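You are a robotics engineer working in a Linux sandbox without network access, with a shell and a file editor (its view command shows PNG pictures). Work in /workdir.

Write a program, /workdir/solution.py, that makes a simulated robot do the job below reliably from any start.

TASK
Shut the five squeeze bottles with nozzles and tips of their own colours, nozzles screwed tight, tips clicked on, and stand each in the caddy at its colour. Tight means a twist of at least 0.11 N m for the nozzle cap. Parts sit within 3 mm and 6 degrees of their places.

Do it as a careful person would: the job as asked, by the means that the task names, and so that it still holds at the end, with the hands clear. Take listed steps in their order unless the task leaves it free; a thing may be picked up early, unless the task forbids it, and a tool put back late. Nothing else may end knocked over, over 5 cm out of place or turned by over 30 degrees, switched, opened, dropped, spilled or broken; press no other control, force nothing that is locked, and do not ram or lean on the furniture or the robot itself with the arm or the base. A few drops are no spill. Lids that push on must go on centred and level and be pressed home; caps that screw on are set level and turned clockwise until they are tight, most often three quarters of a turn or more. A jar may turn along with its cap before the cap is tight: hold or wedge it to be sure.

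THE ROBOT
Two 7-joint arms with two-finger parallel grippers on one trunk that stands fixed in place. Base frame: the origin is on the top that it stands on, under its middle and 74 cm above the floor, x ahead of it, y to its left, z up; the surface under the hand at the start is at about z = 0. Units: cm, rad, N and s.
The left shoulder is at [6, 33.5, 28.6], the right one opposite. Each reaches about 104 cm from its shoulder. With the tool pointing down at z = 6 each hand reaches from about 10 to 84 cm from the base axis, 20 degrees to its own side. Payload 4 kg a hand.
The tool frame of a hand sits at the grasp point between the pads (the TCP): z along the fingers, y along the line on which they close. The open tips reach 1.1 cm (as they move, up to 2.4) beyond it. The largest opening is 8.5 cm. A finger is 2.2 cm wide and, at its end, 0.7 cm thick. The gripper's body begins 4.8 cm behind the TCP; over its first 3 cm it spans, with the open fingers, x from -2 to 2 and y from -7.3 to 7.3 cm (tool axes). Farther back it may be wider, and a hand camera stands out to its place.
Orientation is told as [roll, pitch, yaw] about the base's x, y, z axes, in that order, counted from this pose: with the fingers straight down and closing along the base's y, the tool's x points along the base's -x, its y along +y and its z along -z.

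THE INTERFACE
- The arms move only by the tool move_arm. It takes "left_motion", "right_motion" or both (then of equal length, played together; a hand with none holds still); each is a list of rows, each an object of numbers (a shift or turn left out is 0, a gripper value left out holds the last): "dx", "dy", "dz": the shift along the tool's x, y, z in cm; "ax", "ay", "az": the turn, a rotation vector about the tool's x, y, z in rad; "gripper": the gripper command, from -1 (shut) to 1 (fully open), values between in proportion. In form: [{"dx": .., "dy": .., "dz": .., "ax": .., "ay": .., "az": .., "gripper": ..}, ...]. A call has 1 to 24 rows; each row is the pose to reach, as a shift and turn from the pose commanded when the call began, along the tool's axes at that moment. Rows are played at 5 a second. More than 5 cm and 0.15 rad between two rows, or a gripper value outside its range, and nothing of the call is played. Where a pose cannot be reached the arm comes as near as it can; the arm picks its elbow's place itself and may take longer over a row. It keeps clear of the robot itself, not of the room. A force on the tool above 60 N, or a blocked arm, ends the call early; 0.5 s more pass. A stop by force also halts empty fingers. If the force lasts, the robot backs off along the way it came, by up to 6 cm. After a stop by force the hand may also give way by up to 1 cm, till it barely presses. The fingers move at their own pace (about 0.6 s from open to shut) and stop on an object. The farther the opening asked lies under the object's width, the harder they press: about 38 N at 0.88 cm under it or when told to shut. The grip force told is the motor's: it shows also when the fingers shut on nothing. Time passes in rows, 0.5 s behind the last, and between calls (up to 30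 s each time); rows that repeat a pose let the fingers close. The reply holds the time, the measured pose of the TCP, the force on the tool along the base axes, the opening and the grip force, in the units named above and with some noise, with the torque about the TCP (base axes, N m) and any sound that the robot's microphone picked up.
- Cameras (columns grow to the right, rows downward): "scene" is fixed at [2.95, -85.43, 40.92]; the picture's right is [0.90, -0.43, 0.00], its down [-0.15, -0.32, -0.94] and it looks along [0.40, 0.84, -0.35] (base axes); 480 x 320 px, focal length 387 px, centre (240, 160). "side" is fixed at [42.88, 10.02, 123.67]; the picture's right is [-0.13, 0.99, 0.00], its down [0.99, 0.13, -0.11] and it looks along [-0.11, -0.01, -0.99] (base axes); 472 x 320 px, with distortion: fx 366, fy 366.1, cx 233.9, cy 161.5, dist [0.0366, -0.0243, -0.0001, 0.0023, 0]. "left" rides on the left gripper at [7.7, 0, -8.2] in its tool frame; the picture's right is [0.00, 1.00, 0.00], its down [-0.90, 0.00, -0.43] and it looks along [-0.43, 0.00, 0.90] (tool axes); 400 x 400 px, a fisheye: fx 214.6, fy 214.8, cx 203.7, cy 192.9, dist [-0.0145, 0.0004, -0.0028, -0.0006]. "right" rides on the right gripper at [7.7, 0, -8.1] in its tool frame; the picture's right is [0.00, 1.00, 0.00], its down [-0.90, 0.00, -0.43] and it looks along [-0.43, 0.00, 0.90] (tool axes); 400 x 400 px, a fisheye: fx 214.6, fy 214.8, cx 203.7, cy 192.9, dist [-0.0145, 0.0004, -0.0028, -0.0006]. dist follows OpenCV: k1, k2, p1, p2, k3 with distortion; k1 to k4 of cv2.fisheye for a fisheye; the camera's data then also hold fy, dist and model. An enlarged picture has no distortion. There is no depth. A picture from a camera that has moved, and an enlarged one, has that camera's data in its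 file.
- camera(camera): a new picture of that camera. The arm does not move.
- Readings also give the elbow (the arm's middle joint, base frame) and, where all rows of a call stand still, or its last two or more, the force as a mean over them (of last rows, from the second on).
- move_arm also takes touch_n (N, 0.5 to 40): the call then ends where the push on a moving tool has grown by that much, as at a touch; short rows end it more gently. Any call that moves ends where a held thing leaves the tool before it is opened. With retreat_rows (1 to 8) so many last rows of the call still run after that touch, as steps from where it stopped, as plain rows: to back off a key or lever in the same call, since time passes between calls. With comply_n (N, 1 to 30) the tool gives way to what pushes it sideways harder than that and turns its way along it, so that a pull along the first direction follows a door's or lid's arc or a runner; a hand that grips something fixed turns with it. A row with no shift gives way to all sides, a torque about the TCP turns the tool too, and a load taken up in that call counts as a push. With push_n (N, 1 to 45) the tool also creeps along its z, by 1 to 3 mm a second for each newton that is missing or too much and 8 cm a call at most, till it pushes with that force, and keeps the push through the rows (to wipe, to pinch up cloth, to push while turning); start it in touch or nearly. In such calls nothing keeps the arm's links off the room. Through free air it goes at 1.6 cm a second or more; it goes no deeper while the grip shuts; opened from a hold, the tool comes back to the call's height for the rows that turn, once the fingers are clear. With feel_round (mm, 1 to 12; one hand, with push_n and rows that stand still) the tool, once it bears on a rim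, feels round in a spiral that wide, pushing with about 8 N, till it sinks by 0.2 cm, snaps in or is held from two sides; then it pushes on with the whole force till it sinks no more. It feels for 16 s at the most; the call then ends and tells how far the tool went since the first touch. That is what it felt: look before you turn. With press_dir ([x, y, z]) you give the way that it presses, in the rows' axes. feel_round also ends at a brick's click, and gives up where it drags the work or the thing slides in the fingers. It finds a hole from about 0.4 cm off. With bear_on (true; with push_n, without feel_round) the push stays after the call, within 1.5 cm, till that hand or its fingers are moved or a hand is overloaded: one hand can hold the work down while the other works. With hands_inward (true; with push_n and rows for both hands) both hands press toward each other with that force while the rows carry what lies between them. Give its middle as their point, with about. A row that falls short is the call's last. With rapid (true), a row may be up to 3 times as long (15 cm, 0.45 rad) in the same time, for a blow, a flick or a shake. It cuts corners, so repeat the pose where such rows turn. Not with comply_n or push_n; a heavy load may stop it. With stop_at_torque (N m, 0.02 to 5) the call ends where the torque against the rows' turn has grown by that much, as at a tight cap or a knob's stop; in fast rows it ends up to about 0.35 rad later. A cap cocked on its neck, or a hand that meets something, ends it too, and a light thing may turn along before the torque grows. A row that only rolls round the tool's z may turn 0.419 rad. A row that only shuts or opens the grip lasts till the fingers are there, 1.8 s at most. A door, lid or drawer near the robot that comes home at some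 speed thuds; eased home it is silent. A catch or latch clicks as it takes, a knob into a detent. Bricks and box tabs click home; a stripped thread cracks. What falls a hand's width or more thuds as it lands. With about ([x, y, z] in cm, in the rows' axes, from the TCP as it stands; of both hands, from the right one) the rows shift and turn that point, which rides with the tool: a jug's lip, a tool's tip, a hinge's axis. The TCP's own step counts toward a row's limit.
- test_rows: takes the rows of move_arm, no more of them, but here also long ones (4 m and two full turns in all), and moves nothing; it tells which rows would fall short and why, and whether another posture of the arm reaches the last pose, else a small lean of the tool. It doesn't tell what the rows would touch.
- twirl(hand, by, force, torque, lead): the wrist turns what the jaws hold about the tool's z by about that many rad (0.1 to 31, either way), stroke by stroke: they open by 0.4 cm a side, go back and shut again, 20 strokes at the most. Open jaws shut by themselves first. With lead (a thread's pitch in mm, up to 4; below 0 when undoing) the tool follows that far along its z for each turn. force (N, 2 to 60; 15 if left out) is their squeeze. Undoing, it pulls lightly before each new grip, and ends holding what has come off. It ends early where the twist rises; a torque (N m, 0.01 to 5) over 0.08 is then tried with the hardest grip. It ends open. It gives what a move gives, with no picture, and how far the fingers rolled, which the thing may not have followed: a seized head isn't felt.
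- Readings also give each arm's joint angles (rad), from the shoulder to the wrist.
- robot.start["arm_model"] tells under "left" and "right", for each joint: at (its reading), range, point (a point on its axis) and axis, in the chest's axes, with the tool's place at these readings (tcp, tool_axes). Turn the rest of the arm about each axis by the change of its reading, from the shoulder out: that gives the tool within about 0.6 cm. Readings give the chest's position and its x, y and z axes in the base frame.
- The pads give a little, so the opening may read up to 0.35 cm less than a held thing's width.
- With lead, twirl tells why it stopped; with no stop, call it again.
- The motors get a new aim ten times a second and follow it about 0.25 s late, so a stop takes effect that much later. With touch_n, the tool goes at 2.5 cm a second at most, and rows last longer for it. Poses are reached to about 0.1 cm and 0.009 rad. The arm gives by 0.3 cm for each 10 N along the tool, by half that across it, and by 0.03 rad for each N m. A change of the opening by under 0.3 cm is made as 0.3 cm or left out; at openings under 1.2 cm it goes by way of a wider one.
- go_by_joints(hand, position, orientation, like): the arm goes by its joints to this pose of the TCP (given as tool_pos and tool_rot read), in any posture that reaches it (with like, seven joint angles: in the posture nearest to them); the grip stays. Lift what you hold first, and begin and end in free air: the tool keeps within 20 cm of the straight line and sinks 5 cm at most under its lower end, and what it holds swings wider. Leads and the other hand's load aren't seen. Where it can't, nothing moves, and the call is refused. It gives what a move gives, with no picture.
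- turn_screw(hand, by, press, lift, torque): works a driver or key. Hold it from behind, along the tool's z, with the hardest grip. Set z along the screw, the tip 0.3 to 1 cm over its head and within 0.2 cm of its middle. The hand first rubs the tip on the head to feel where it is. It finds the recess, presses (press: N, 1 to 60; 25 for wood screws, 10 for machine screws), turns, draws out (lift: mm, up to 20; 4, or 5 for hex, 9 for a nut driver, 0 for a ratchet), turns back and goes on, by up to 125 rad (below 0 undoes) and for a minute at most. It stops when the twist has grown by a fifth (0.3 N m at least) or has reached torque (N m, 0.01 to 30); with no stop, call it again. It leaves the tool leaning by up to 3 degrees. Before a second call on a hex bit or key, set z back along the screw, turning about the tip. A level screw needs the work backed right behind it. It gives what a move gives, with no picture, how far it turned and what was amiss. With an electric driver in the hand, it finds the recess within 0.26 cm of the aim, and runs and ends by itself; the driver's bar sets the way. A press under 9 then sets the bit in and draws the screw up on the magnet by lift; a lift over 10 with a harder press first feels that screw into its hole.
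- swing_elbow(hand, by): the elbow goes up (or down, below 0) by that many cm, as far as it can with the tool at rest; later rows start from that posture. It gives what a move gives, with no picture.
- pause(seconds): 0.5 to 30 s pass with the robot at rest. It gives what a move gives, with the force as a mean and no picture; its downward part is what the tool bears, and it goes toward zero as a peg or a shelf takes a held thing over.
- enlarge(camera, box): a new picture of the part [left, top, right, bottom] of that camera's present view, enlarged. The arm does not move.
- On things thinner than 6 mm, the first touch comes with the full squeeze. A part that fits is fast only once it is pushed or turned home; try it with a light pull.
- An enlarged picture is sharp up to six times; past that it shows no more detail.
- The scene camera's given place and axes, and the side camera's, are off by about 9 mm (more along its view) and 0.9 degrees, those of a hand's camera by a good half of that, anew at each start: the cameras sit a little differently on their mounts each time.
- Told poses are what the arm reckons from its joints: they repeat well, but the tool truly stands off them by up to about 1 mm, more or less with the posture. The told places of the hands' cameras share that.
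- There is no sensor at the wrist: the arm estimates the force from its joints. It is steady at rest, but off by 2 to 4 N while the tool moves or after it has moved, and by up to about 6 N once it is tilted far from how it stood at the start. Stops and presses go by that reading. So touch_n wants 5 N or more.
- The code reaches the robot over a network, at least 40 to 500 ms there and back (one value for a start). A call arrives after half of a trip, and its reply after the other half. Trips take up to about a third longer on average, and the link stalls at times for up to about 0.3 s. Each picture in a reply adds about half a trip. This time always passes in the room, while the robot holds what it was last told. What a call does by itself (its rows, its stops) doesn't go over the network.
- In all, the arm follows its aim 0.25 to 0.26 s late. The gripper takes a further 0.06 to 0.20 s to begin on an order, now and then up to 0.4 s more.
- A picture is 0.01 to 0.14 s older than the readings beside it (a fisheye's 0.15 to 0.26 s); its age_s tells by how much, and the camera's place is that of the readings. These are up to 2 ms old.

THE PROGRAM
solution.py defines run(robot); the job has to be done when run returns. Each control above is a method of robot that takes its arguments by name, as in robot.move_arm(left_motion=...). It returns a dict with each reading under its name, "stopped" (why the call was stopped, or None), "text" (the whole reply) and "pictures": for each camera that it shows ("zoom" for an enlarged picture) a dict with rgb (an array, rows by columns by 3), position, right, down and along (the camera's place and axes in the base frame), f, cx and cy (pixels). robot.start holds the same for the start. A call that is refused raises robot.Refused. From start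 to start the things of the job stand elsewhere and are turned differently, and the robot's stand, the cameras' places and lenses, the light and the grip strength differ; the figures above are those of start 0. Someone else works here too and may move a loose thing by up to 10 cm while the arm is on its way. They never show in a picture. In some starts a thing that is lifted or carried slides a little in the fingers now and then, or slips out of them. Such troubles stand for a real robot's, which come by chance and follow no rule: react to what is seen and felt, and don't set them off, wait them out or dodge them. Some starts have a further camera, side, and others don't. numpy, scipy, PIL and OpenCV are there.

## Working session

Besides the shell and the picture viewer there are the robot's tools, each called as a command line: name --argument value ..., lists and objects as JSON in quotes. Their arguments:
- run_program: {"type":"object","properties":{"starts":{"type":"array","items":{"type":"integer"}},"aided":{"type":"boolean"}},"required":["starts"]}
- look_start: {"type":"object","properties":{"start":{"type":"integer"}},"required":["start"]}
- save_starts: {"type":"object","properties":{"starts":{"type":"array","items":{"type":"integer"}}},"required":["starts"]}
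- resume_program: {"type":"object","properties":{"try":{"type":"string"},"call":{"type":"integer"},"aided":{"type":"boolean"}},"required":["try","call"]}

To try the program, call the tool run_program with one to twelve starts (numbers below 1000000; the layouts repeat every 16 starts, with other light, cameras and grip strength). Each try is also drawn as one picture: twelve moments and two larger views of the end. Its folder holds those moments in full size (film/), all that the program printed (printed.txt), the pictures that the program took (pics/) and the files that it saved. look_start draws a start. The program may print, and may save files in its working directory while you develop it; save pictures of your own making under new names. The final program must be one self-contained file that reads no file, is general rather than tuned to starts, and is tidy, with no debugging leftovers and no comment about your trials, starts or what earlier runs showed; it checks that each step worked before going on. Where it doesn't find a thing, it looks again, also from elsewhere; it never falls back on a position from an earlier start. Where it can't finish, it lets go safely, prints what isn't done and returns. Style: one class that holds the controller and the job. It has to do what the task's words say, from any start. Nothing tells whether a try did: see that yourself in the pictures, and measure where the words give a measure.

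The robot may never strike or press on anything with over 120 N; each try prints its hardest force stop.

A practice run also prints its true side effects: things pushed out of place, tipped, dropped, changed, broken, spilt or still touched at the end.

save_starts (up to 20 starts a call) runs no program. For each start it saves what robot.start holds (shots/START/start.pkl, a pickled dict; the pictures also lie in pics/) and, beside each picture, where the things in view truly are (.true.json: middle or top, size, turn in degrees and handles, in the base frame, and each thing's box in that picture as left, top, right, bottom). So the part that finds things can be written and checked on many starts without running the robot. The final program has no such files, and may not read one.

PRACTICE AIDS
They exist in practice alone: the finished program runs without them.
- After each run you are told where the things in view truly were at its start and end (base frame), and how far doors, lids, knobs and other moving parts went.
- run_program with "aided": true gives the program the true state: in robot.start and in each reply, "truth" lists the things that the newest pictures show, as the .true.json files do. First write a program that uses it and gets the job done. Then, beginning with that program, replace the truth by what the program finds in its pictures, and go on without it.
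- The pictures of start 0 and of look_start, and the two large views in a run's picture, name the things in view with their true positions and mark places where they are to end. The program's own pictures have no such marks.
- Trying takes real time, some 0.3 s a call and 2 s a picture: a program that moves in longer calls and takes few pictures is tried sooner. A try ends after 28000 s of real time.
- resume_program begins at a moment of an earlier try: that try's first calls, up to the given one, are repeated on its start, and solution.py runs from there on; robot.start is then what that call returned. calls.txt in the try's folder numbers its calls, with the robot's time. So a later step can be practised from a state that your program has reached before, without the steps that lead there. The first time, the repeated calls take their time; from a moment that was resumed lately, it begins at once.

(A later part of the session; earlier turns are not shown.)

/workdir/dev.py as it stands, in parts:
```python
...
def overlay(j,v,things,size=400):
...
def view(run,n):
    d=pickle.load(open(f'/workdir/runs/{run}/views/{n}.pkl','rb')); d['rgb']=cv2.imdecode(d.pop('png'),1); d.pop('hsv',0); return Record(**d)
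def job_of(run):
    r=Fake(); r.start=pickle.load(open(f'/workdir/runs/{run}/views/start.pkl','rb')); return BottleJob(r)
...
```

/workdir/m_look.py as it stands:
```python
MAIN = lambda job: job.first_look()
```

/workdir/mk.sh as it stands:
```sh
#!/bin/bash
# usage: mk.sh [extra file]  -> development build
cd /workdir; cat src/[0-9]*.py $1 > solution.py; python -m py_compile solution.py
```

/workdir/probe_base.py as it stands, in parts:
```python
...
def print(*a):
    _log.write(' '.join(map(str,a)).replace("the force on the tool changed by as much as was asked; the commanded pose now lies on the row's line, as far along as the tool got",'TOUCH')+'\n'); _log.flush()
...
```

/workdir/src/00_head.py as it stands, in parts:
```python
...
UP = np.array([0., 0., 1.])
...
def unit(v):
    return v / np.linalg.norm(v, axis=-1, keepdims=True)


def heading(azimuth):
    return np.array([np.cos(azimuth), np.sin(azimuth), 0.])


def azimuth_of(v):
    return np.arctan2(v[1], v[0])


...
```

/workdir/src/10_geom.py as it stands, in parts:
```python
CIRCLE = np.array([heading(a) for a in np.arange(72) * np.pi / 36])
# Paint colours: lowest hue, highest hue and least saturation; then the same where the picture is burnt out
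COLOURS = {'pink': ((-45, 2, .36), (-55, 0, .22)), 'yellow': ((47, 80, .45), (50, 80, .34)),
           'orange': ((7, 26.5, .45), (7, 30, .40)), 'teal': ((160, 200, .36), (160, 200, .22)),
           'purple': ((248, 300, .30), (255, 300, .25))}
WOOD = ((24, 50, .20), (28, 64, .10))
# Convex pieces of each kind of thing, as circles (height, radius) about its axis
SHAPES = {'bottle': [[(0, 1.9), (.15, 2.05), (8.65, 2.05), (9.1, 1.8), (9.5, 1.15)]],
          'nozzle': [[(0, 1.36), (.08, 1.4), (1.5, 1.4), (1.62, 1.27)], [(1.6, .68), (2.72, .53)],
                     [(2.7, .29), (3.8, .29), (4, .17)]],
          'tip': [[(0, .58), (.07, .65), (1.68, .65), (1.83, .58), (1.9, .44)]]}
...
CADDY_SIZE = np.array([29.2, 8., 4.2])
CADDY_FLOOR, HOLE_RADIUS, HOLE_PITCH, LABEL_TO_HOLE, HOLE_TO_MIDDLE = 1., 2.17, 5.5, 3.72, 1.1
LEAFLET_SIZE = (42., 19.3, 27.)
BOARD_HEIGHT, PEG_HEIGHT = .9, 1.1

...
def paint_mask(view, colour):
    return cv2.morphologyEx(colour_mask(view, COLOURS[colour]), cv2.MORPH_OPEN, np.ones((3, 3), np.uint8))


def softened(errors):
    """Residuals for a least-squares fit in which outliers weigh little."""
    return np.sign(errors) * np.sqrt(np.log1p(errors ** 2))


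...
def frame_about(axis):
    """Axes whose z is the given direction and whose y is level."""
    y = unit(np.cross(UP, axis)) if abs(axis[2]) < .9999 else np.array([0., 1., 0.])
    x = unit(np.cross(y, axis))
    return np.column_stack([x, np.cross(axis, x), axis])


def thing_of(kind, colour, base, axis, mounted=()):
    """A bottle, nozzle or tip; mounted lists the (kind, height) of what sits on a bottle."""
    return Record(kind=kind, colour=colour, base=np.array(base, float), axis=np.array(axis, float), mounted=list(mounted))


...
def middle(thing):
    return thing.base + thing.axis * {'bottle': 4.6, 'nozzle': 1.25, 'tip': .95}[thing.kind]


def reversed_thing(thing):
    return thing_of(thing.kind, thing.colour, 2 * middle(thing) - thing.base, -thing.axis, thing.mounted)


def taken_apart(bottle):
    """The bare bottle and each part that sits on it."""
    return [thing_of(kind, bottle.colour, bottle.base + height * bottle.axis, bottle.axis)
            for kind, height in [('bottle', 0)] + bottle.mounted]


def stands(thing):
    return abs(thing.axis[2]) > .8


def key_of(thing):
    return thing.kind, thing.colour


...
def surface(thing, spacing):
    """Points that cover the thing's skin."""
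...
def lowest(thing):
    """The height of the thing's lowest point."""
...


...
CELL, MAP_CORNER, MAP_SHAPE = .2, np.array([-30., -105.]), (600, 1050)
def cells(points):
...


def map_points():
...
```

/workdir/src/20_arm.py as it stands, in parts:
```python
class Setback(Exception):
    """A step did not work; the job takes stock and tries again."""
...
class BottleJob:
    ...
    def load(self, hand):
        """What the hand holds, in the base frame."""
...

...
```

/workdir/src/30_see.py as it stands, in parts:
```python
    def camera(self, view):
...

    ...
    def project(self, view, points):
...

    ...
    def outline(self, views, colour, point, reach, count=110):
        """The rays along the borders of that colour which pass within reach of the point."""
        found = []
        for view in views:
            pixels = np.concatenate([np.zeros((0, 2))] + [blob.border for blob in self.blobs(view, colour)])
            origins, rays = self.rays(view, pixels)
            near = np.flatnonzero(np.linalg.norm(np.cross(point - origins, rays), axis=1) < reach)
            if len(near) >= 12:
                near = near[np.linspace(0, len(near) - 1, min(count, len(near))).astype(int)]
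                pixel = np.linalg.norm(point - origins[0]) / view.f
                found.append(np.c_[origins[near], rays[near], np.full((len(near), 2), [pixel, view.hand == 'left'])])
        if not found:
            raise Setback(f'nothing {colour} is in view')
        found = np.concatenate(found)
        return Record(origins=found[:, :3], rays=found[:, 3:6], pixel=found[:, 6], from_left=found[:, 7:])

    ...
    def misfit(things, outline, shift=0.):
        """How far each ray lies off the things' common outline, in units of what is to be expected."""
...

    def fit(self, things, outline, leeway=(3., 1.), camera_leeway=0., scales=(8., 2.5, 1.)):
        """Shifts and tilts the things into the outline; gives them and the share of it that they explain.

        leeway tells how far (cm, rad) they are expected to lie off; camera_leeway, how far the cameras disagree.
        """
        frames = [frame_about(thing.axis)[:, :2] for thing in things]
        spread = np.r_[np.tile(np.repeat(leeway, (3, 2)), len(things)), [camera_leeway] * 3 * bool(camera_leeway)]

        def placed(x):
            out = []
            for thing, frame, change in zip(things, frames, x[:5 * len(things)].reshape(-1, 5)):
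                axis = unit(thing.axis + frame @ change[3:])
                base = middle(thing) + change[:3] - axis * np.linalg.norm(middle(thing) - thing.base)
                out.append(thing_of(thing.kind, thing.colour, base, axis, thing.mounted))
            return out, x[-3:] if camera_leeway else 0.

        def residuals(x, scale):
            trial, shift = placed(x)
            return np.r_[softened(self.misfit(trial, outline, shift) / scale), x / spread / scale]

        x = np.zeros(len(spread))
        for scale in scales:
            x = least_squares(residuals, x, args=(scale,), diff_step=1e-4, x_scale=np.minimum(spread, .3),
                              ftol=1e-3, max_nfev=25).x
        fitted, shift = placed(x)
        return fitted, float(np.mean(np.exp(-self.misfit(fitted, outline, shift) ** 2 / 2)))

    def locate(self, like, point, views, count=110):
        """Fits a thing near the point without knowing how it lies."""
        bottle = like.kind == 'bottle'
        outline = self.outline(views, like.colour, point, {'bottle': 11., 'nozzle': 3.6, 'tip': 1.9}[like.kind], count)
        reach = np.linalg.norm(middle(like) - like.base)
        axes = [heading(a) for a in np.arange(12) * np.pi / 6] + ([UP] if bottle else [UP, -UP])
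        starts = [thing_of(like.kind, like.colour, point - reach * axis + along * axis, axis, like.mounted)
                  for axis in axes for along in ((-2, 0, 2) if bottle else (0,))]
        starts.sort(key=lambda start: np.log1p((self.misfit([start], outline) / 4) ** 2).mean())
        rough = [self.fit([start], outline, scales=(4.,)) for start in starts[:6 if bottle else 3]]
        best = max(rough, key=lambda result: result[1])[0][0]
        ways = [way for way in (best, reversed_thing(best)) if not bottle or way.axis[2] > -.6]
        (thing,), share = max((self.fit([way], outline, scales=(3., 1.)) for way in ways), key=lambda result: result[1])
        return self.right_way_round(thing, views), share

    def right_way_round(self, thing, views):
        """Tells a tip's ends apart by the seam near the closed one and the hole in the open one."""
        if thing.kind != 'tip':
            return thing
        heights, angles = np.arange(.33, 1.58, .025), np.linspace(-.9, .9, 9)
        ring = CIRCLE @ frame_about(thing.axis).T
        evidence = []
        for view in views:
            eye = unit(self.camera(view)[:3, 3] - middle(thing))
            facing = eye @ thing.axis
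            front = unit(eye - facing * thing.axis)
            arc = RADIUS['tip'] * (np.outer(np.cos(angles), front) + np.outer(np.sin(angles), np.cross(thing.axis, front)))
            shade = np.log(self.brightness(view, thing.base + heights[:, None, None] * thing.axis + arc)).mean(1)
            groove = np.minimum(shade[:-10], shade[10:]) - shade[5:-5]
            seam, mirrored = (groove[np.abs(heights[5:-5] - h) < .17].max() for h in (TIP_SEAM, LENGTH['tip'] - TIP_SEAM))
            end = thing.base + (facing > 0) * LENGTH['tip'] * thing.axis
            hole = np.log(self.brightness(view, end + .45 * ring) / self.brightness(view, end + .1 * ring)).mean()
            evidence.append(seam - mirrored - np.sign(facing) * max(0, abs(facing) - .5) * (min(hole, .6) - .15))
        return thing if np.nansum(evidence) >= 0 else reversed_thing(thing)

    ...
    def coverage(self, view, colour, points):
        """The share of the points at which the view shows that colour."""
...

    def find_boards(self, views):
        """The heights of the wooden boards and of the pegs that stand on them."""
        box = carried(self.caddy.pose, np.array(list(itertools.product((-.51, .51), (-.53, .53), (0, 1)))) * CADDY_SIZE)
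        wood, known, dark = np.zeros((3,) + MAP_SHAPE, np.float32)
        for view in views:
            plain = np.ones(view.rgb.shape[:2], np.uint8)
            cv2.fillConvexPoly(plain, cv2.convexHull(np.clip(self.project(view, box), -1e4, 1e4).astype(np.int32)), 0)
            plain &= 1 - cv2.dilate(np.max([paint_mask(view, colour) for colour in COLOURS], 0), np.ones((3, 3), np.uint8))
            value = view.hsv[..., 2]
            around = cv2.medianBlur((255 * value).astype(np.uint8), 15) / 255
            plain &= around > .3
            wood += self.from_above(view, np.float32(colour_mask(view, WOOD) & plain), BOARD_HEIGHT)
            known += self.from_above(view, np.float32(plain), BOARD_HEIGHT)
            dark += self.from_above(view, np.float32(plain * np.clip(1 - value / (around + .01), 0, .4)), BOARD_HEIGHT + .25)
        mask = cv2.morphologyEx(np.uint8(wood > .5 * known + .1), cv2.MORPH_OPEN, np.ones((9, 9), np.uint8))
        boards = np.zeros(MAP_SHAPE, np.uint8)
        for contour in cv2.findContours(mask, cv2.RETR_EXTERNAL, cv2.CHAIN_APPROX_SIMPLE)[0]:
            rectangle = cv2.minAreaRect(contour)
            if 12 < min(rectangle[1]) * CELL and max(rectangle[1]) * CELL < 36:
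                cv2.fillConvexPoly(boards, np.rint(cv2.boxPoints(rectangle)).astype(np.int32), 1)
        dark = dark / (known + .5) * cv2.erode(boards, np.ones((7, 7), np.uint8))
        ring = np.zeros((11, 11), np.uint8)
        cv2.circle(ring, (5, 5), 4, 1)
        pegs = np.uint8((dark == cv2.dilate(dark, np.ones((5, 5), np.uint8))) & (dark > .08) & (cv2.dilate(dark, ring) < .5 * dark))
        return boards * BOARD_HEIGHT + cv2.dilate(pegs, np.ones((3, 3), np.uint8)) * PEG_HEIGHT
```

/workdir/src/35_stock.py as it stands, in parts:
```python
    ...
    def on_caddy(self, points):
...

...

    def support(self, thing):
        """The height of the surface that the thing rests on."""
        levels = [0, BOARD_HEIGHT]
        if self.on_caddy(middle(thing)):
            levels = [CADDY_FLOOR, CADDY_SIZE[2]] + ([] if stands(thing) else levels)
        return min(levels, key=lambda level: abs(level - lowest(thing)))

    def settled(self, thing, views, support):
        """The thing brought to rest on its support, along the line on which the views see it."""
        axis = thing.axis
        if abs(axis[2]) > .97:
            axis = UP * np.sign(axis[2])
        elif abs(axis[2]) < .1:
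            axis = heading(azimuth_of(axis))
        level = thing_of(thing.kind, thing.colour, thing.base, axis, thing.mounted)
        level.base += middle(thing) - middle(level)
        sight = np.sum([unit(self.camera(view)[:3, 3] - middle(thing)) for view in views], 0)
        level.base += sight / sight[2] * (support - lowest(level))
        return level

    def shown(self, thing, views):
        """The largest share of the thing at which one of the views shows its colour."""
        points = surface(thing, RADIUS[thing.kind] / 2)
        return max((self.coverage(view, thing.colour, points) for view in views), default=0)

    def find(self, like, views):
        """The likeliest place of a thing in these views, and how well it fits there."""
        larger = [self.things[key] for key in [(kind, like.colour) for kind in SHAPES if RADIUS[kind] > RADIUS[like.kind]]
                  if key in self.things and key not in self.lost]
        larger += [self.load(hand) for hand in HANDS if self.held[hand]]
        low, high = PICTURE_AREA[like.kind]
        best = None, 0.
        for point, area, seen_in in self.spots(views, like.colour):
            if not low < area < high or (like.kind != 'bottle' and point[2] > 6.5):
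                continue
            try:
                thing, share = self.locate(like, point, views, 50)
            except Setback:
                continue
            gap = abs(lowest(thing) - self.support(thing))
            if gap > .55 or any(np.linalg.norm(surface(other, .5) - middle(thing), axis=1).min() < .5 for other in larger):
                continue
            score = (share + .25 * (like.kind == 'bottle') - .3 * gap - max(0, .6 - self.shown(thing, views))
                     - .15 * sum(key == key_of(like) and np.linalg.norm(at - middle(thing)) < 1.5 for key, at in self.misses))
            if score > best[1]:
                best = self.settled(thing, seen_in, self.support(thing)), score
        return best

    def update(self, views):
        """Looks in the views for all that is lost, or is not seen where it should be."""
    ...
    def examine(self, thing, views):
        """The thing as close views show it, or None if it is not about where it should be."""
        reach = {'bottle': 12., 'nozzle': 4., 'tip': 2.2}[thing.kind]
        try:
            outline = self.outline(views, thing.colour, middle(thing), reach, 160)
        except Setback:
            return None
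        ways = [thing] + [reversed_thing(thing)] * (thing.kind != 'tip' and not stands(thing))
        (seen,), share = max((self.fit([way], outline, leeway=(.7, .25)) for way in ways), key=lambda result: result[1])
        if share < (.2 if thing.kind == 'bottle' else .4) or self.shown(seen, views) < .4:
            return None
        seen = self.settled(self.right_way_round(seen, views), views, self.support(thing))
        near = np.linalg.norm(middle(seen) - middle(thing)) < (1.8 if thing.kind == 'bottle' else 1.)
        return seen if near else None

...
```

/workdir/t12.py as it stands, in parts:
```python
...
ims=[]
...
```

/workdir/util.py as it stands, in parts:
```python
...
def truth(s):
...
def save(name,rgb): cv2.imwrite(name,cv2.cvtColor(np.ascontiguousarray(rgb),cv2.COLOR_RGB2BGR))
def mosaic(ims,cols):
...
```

View /workdir/v/a.png

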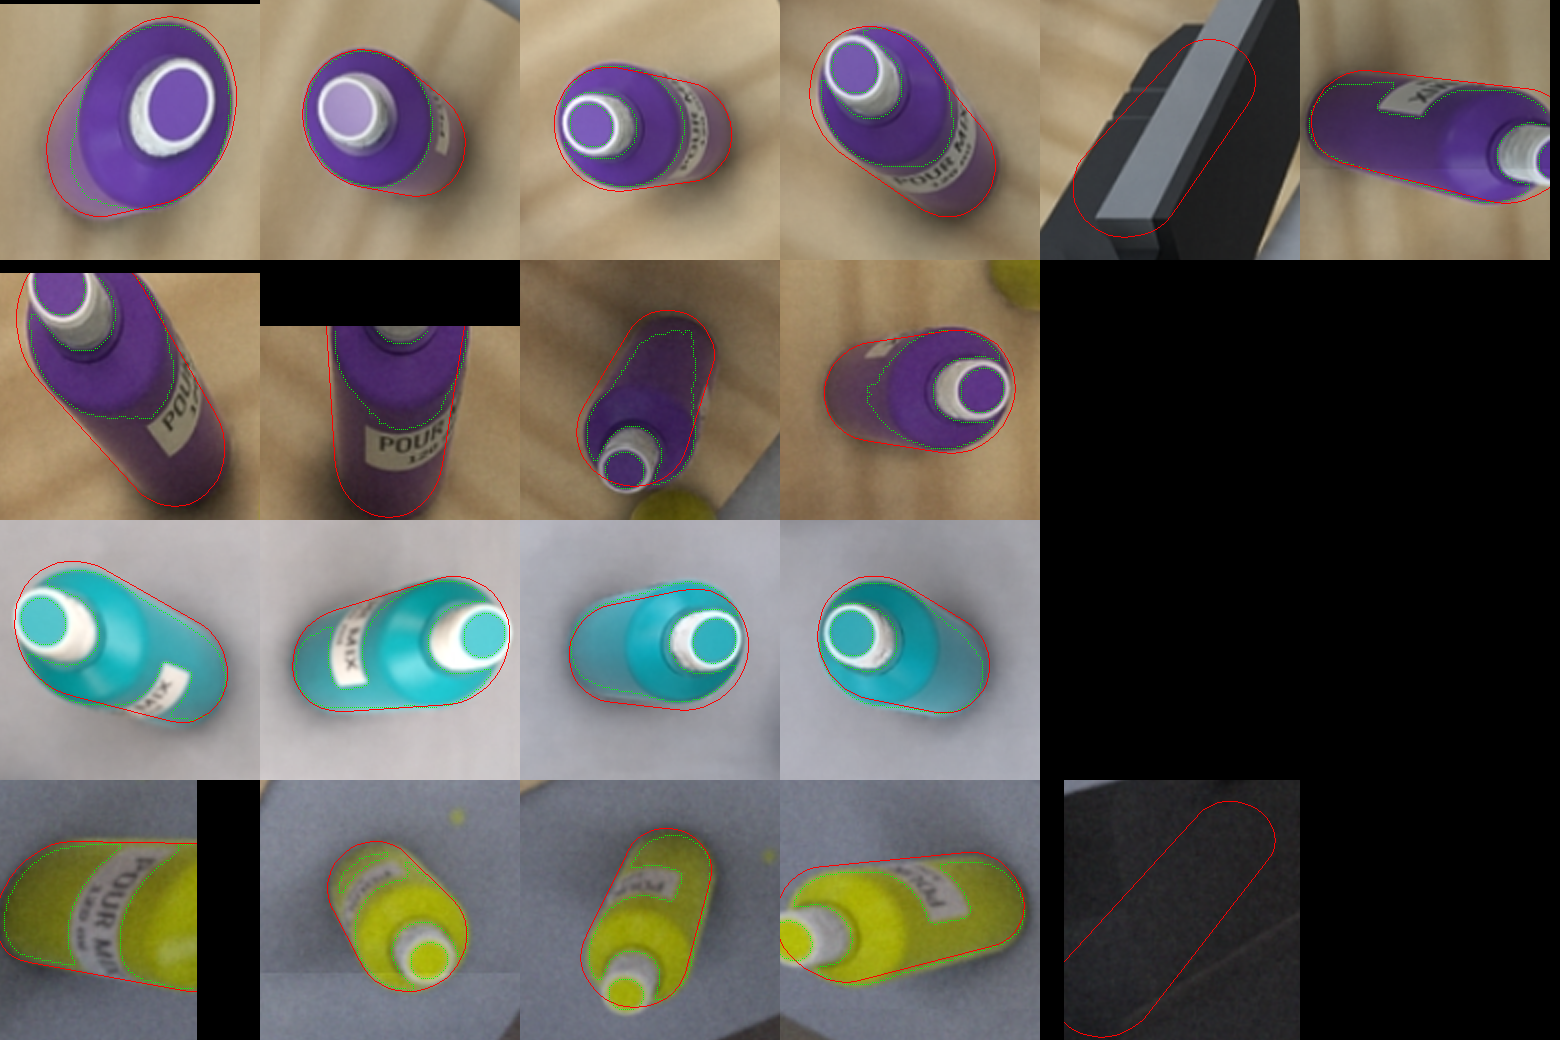

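```bash
cd /workdir && cat > t18.py <<'E'
from dev import *
ims=[]
for s in range(8):
    run=f'017_start{s}'; j=job_of(run); V=[view(run,n) for n in range(1,15)]; j.lens_error=pickle.load(open(f'runs/{run}/cal.pkl','rb'))[0]
    T=[u for u in util.truth(s) if u['name']=='squeeze bottle']
    for col in ('purple','pink'):
        u=max(T,key=lambda u:sum(j.coverage(v,col,u['centre']+np.r_[np.eye(3),-np.eye(3)]+[0,0,2]) for v in V))
        if u['tilt']>5: continue
        H=[]
        for v in V:
            p=j.project(v,np.array(u['centre'])+np.outer(np.linspace(-4.5,-1,8),UP)); e=unit((j.camera(v)[:3,3]-u['centre'])*[1,1,0])
            p=np.rint(j.project(v,np.array(u['centre'])+2.05*e+np.outer(np.linspace(-4.5,-1.5,8),UP))).astype(int)
            if (p>0).all() and (p<840).all():
                paint_mask(v,col); h=np.median(v.hsv[p[:,1],p[:,0]],0)
                if h[1]>.15: H.append('%d/%.2f/%.2f'%tuple(h))
        print(s,col,*H)
    for u in T:
        if u['tilt']>80 and len(ims)<6:
            col=max(COLOURS,key=lambda col:sum(j.coverage(v,col,u['centre']+3*np.r_[np.eye(3),-np.eye(3)]) for v in V))
            t,_=j.locate(thing_of('bottle',col,[0,0,0],UP),np.array(u['centre']),V,80)
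            v=min(V,key=lambda v:np.linalg.norm(j.project(v,middle(t)[None])[0]-[420,330])); p=j.project(v,middle(t)[None])[0]
            im=np.pad(overlay(j,v,[t],2520),((260,260),(260,260),(0,0))); x,y=(3*p).astype(int); ims.append(im[y:y+520,x:x+520]); print('  lying err',t.base+5.5*t.axis-u['centre'])
save('v/a.png',mosaic(ims,3))
E
python t18.py
```

```text
0 purple 270/0.52/0.33 308/0.23/0.55 336/0.19/0.36 318/0.22/0.39 306/0.26/0.30 272/0.49/0.32
0 pink 347/0.68/0.41 355/0.53/0.54 355/0.53/0.59 350/0.62/0.59 347/0.65/0.54 348/0.66/0.51 348/0.67/0.49
  lying err [-0.01  0.11 -0.27]
1 purple 257/0.42/0.48 257/0.37/0.46 260/0.56/0.42 259/0.52/0.38
1 pink 19/0.51/0.63 3/0.48/0.53 354/0.52/0.64 349/0.65/0.62 346/0.68/0.62 352/0.68/0.46 350/0.66/0.52
  lying err [0.03 0.21 0.01]
2 purple 262/0.44/0.32 263/0.39/0.35 260/0.56/0.27 260/0.48/0.33
2 pink 21/0.71/0.68 183/0.48/0.57 355/0.48/0.67 348/0.63/0.53 346/0.66/0.59 347/0.69/0.51 347/0.68/0.51
3 purple 288/0.26/0.39 21/0.19/0.60 176/0.19/0.47 232/0.51/0.60
3 pink 343/0.59/0.74 17/0.38/0.65 353/0.54/0.66 350/0.64/0.63
  lying err [ 0.2   0.08 -0.04]
4 pink 350/0.66/0.56 14/0.45/0.68 354/0.60/0.54 351/0.66/0.53 350/0.68/0.56 351/0.67/0.68 351/0.68/0.54
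  lying err [ 0.1  -0.05  0.25]
5 purple 316/0.34/0.26 308/0.39/0.23 316/0.35/0.24 317/0.35/0.22 295/0.38/0.22 325/0.28/0.33
5 pink 354/0.61/0.38 5/0.46/0.49 351/0.63/0.54 352/0.64/0.59 351/0.64/0.52 353/0.63/0.38 356/0.60/0.40
6 purple 279/0.45/0.26 316/0.22/0.40 310/0.24/0.36 293/0.26/0.37 279/0.35/0.37 280/0.45/0.27
6 pink 347/0.67/0.43 356/0.48/0.51 353/0.49/0.64 347/0.63/0.52 344/0.66/0.56 347/0.68/0.52 348/0.68/0.44
7 purple 278/0.45/0.41 317/0.22/0.56 306/0.28/0.29 302/0.31/0.27 297/0.34/0.29 279/0.45/0.40 285/0.39/0.36
7 pink 348/0.66/0.57 10/0.45/0.66 353/0.57/0.56 349/0.63/0.51 348/0.65/0.53 349/0.66/0.63 348/0.68/0.55
  lying err [-0.03 -0.05  0.03]
```

View /workdir/v/a.png

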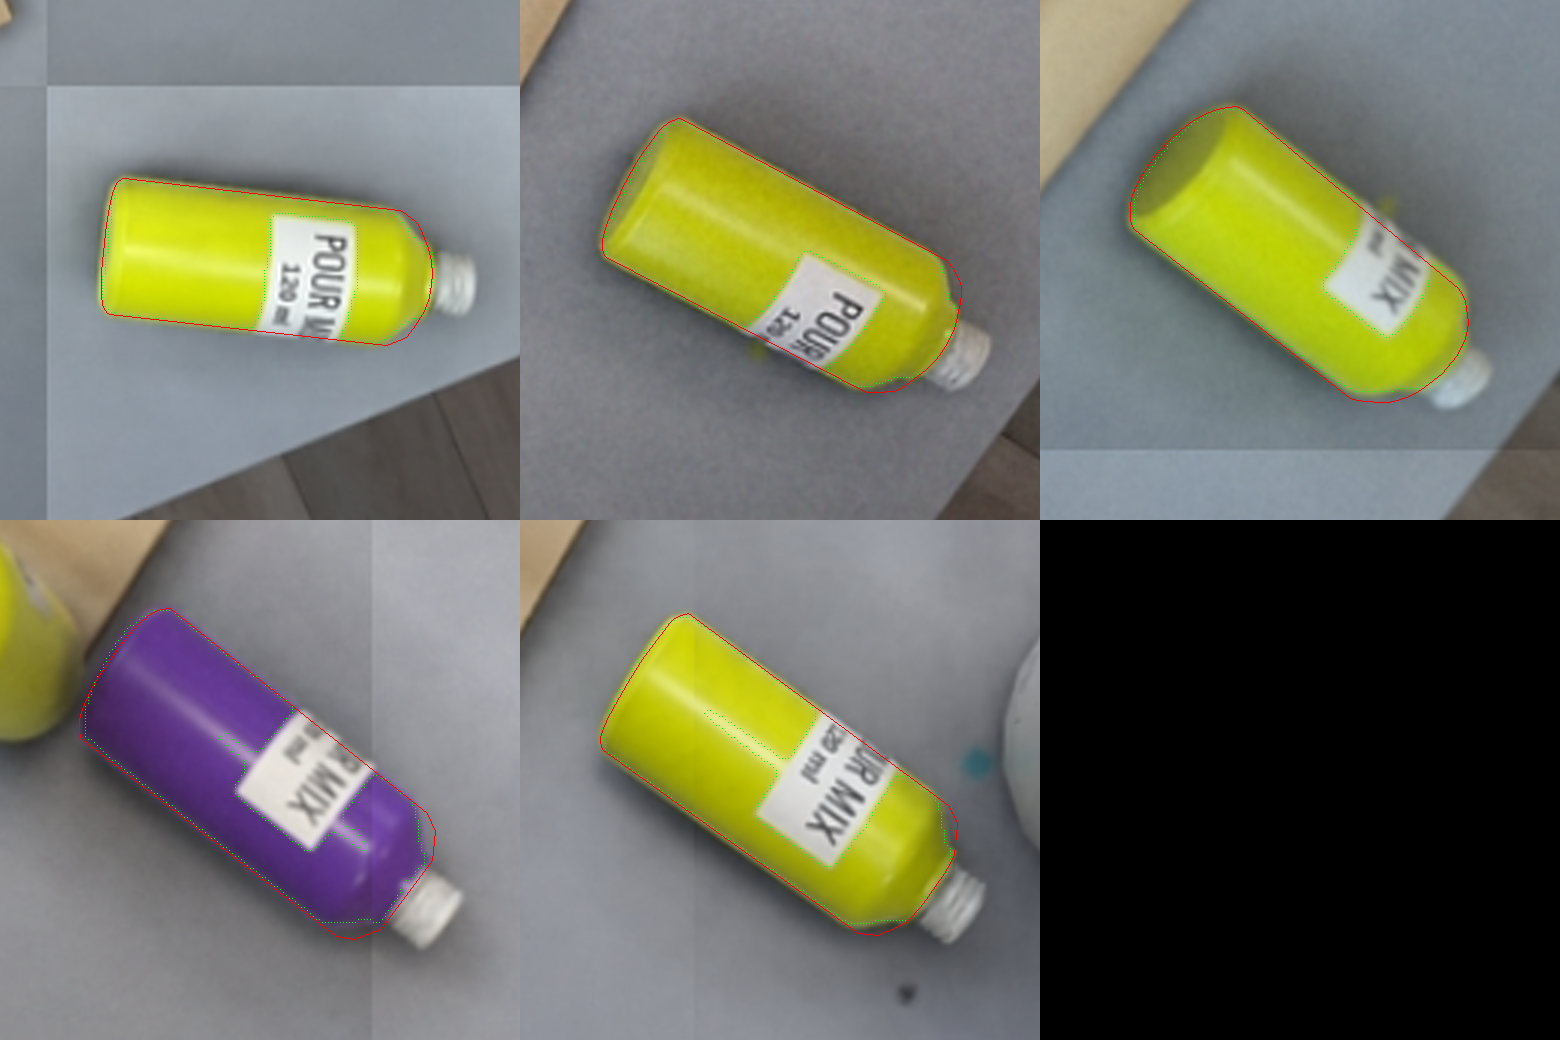

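```bash
cd /workdir && cat > t19.py <<'E'
from dev import *
items=[]
for s in (0,1,3,4,7):
    run=f'017_start{s}'; j=job_of(run); V=[view(run,n) for n in range(1,15)]; j.lens_error=pickle.load(open(f'runs/{run}/cal.pkl','rb'))[0]
    for u in [u for u in util.truth(s) if u['name']=='squeeze bottle' and u['tilt']>80]:
        col=max(COLOURS,key=lambda col:sum(j.coverage(v,col,u['centre']+3*np.r_[np.eye(3),-np.eye(3)]) for v in V))
        t,_=j.locate(thing_of('bottle',col,[0,0,0],UP),np.array(u['centre']),V,80)
        for v in V:
            if j.shown(t,[v])>.7:
                o=j.outline([v],col,middle(t),7,400); items.append((j,t,o))
print(len(items))
def shape(p): SHAPES['bottle']=[[(0,p[0]-.15),(.15,p[0]),(p[1],p[0]),(p[2],p[3])],[(9,p[3]),(p[4],p[3])]]
p=np.array([2.05,8.3,9.25,1.05,9.55])
for it in range(3):
    shape(p); F=[j.fit([t],o,leeway=(.15,.03),scales=(2.,1.)) for j,t,o in items]; print([round(f[1],2) for f in F])
    def res(p):
        shape(p); return softened(np.concatenate([j.misfit(f[0],o) for f,(j,t,o) in zip(F,items)]))
    p=least_squares(res,p,diff_step=1e-3).x; print(p)
E
python t19.py
```

```text
7
[0.68, 0.67, 0.71, 0.72, 0.74, 0.71, 0.7]
[2.06 8.29 9.22 1.18 9.45]
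[0.69, 0.68, 0.73, 0.74, 0.76, 0.73, 0.71]
[2.06 8.29 9.22 1.19 9.46]
[0.69, 0.69, 0.73, 0.74, 0.76, 0.73, 0.71]
[2.07 8.3  9.23 1.2  9.47]
```

```bash
cd /workdir && python - <<'E'
p='src/10_geom.py'; s=open(p).read()
s=s.replace("[[(0, 1.9), (.15, 2.05), (8.65, 2.05), (9.1, 1.8), (9.5, 1.15)]]","[[(0, 1.9), (.15, 2.05), (8.3, 2.05), (9.25, 1.15)], [(9.2, 1.15), (9.47, 1.15)]]")
s=s.replace("((-45, 2, .36), (-55, 0, .22))","((-38, 2, .36), (-55, 0, .22))").replace("((248, 300, .30), (255, 300, .25))","((248, 318, .29), (255, 300, .25))")
s=s.replace("BOARD_HEIGHT, PEG_HEIGHT = .9, 1.1","BOARD_HEIGHT, PEG_HEIGHT, PEG_PITCH = .9, 1.1, 5.05")
open(p,'w').write(s)

p='src/30_see.py'; s=open(p).read()
a=s.index('    def locate('); b=s.index('    def right_way_round')
s=s[:a]+'''    def locate(self, like, point, views):
        """The ways in which a thing near the point may lie or stand, each with the share of the outline it explains."""
        bottle = like.kind == 'bottle'
        outline = self.outline(views, like.colour, point, {'bottle': 11., 'nozzle': 3.6, 'tip': 1.9}[like.kind], 50)
        reach = np.linalg.norm(middle(like) - like.base)
        starts = [thing_of(like.kind, like.colour, point + (along - reach) * axis, axis, like.mounted)
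                  for axis in CIRCLE[::6] for along in ((-2, 0, 2) if bottle else (0,))]
        starts.sort(key=lambda start: np.log1p((self.misfit([start], outline) / 4) ** 2).mean())
        lying = max((self.fit([start], outline, scales=(4.,)) for start in starts[:3]), key=lambda result: result[1])[0][0]
        foot = point - reach * UP
        if bottle:
            sight = np.mean([unit(self.camera(view)[:3, 3] - point) for view in views if self.coverage(view, like.colour, point[None])] + [UP], 0)
            foot += sight / sight[2] * min(0, 1 - foot[2]) * [0, 0, 1]
        standing = thing_of(like.kind, like.colour, foot, UP, like.mounted)
        ways = [way for way in (lying, reversed_thing(lying), standing, reversed_thing(standing)) if not bottle or way.axis[2] > -.6]
        results = [self.fit([way], outline, leeway=(3., .03 if way.axis[2] ** 2 == 1 else 1.), scales=(3., 1.)) for way in ways]
        return [(self.right_way_round(thing, views), share) for (thing,), share in results]

'''+s[b:]
s=s.replace('''        if bottle:
            sight = np.mean([unit(self.camera(view)[:3, 3] - point) for view in views if self.coverage(view, like.colour, point[None])] + [UP], 0)
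            foot += sight / sight[2] * min(0, 1 - foot[2]) * [0, 0, 1]
        standing = thing_of(like.kind, like.colour, foot, UP, like.mounted)
''','''        standing = thing_of(like.kind, like.colour, np.minimum(foot, [np.inf, np.inf, .5]) if bottle else foot, UP, like.mounted)
''')
a=s.index("        boards = np.zeros(MAP_SHAPE, np.uint8)")
s=s[:a]+'''        ring = np.zeros((11, 11), np.uint8)
        cv2.circle(ring, (5, 5), 4, 1)
        dark /= known + .5
        dots = np.clip(dark - cv2.dilate(dark, ring), 0, .12)
        heights = np.zeros(MAP_SHAPE, np.float32)
        for contour in cv2.findContours(mask, cv2.RETR_EXTERNAL, cv2.CHAIN_APPROX_SIMPLE)[0]:
            rectangle = cv2.minAreaRect(contour)
            if 12 < min(rectangle[1]) * CELL and max(rectangle[1]) * CELL < 36:
                cv2.fillConvexPoly(heights, np.rint(cv2.boxPoints(rectangle)).astype(np.int32), BOARD_HEIGHT)
                for peg in self.find_pegs(MAP_CORNER + CELL * cv2.boxPoints(rectangle)[:, ::-1], dots):
                    heights[np.linalg.norm(map_points() - peg, axis=-1) < .3] = BOARD_HEIGHT + PEG_HEIGHT
        return heights

    @staticmethod
    def find_pegs(corners, dots):
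        """The row of five pegs along one side of a board, from a map of dark dots; empty if it has none."""
        rows = []
        for a, b in zip(corners, np.roll(corners, 1, 0)):
            along, inward = unit(b - a), unit(corners.mean(0) - (a + b) / 2)
            for shift, depth, skew in itertools.product(np.arange(-1, 1.1, .15), np.arange(3, 6, .15), (-.02, -.01, 0, .01, .02)):
                rows.append((a + b) / 2 + shift * along + depth * inward + np.outer(np.arange(-2, 3) * PEG_PITCH, along + skew * inward))
        marks = dots[cells(np.array(rows))]
        best = np.argmax(marks.sum(1))
        return rows[best] if np.median(marks[best]) > .025 else []
'''
open(p,'w').write(s)

p='src/35_stock.py'; s=open(p).read()
a=s.index('    def support('); b=s.index('    def shown(')
s=s[:a]+'''    def support(self, thing):
        """The height of the surface that the thing rests on: by the map, and by its own height where that is in doubt."""
        points = surface(thing, .3)
        contact = points[points[:, 2] < lowest(thing) + .25].mean(0)
        under = self.furniture[cells(contact + (1.3 if thing.kind == 'bottle' else .9) * CIRCLE[::6])]
        levels = {BOARD_HEIGHT if 0 < height < 2.5 else 0 for height in under}
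        if self.on_caddy(contact):
            levels = [CADDY_FLOOR, CADDY_SIZE[2]] + ([] if stands(thing) else list(levels))
        return min(levels, key=lambda level: abs(level - lowest(thing)))

    def settled(self, thing, views, support):
        """The thing brought to rest on its support, along the line on which the views see it."""
        level = levelled(thing)
        sight = np.sum([unit(self.camera(view)[:3, 3] - middle(thing)) for view in views], 0)
        level.base += sight / sight[2] * (support - lowest(level))
        return level

'''+s[b:]
a=s.index("            try:\n                thing, share = self.locate"); b=s.index("        return best\n\n    def update")
s=s[:a]+'''            for thing, share in self.locate(like, point, views):
                level = levelled(thing)
                support = self.support(level)
                gap = abs(lowest(level) - support) / (2 if like.kind == 'bottle' else 1)
                if gap > .6 or any(np.linalg.norm(surface(other, .5) - middle(thing), axis=1).min() < .5 for other in larger):
                    continue
                score = (share + .25 * (like.kind == 'bottle') - gap ** 2 - max(0, .6 - self.shown(thing, views))
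                         - .1 * (0 < abs(level.axis[2]) < 1)
                         - .15 * sum(key == key_of(like) and np.linalg.norm(at - middle(thing)) < 1.5 for key, at in self.misses))
                if score > best[1]:
                    best = self.settled(thing, seen_in, support), score
'''+s[b:]
open(p,'w').write(s)
p='src/10_geom.py'; s=open(p).read()
s=s.replace('def taken_apart(','''def levelled(thing):
    """The thing standing straight or lying flat, if it nearly does."""
    axis = thing.axis
    if abs(axis[2]) > .97:
        axis = UP * np.sign(axis[2])
    elif abs(axis[2]) < {'bottle': .1, 'nozzle': .15, 'tip': .3}[thing.kind]:
        axis = heading(azimuth_of(axis))
    return thing_of(thing.kind, thing.colour, middle(thing) - axis * np.linalg.norm(middle(thing) - thing.base), axis, thing.mounted)


def taken_apart(''')
open(p,'w').write(s)
p='src/30_see.py'; s=open(p).read()
s=s.replace('''        outline = self.outline(views, like.colour, point, {'bottle': 11., 'nozzle': 3.6, 'tip': 1.9}[like.kind], 50)
''','''        outline = self.outline(views, like.colour, point, {'bottle': 11., 'nozzle': 3.6, 'tip': 1.9}[like.kind], 50)
        if not outline:
            return []
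''')
s=s.replace('''        if not found:
            raise Setback(f'nothing {colour} is in view')
''','''        if not found:
            return None
''').replace('''"""The rays along the borders of that colour which pass within reach of the point."""''','''"""The rays along the borders of that colour which pass within reach of the point; None if there are none."""''')
s=s.replace('''        frames = [frame_about(thing.axis)[:, :2] for thing in things]
''','''        if not outline:
            return things, 0.
        frames = [frame_about(thing.axis)[:, :2] for thing in things]
''')
s=s.replace('''        if not outline:
            return []
''','',1) if False else s
open(p,'w').write(s)
p='src/35_stock.py'; s=open(p).read()
s=s.replace('''        try:
            outline = self.outline(views, thing.colour, middle(thing), reach, 160)
        except Setback:
            return None
''','''        outline = self.outline(views, thing.colour, middle(thing), reach, 160)
''')
open(p,'w').write(s)
E
export OMP_NUM_THREADS=1 OPENBLAS_NUM_THREADS=1; time (python t12.py runs/017_start[0-3] > o1 & python t12.py runs/017_start[4-7] > o2; wait); cat o1 o2; ./mk.sh m_look.py
```

```text
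017_start0  [-0.27 -0.11]  -0.1  [-2, -1, 0, 1, 2]
017_start1  [-0.06  0.05]  0.4  [-2, -1, 0, 1, 2]
017_start2  [-0.19  0.1 ]  0.1  [-2, -1, 0, 1, 2]
017_start3  [-0.05 -0.05]  -0.5  [-2, -1, 0, 1, 2]  ('bottle', 'pink') [33.4 53.9  6.4] err [0.3 0.1 0. ] tilt 0/0
017_start4  [0.11 0.18]  -0.3  [-2, -1, 0, 1, 2]  ('bottle', 'pink') [39.61 35.34  6.4 ] err [0.31 0.04 0.  ] tilt 0/0  LOST ('bottle', 'teal')  ('tip', 'pink') [56.37 43.93  0.65] err [43.67 60.73 -0.05] tilt 90/90
017_start5  [-0.12 -0.22]  0.3  [-2, -1, 0, 1, 2]  ('bottle', 'purple') [22.37 27.13  6.4 ] err [-0.43  0.13  0.  ] tilt 0/0
017_start6  [-0.03 -0.12]  -0.1  [-2, -1, 0, 1, 2]
017_start7  [ 0.21 -0.  ]  -0.1  [-2, -1, 0, 1, 2]
real	1m34.646s
user	2m59.821s
sys	0m3.518s
```

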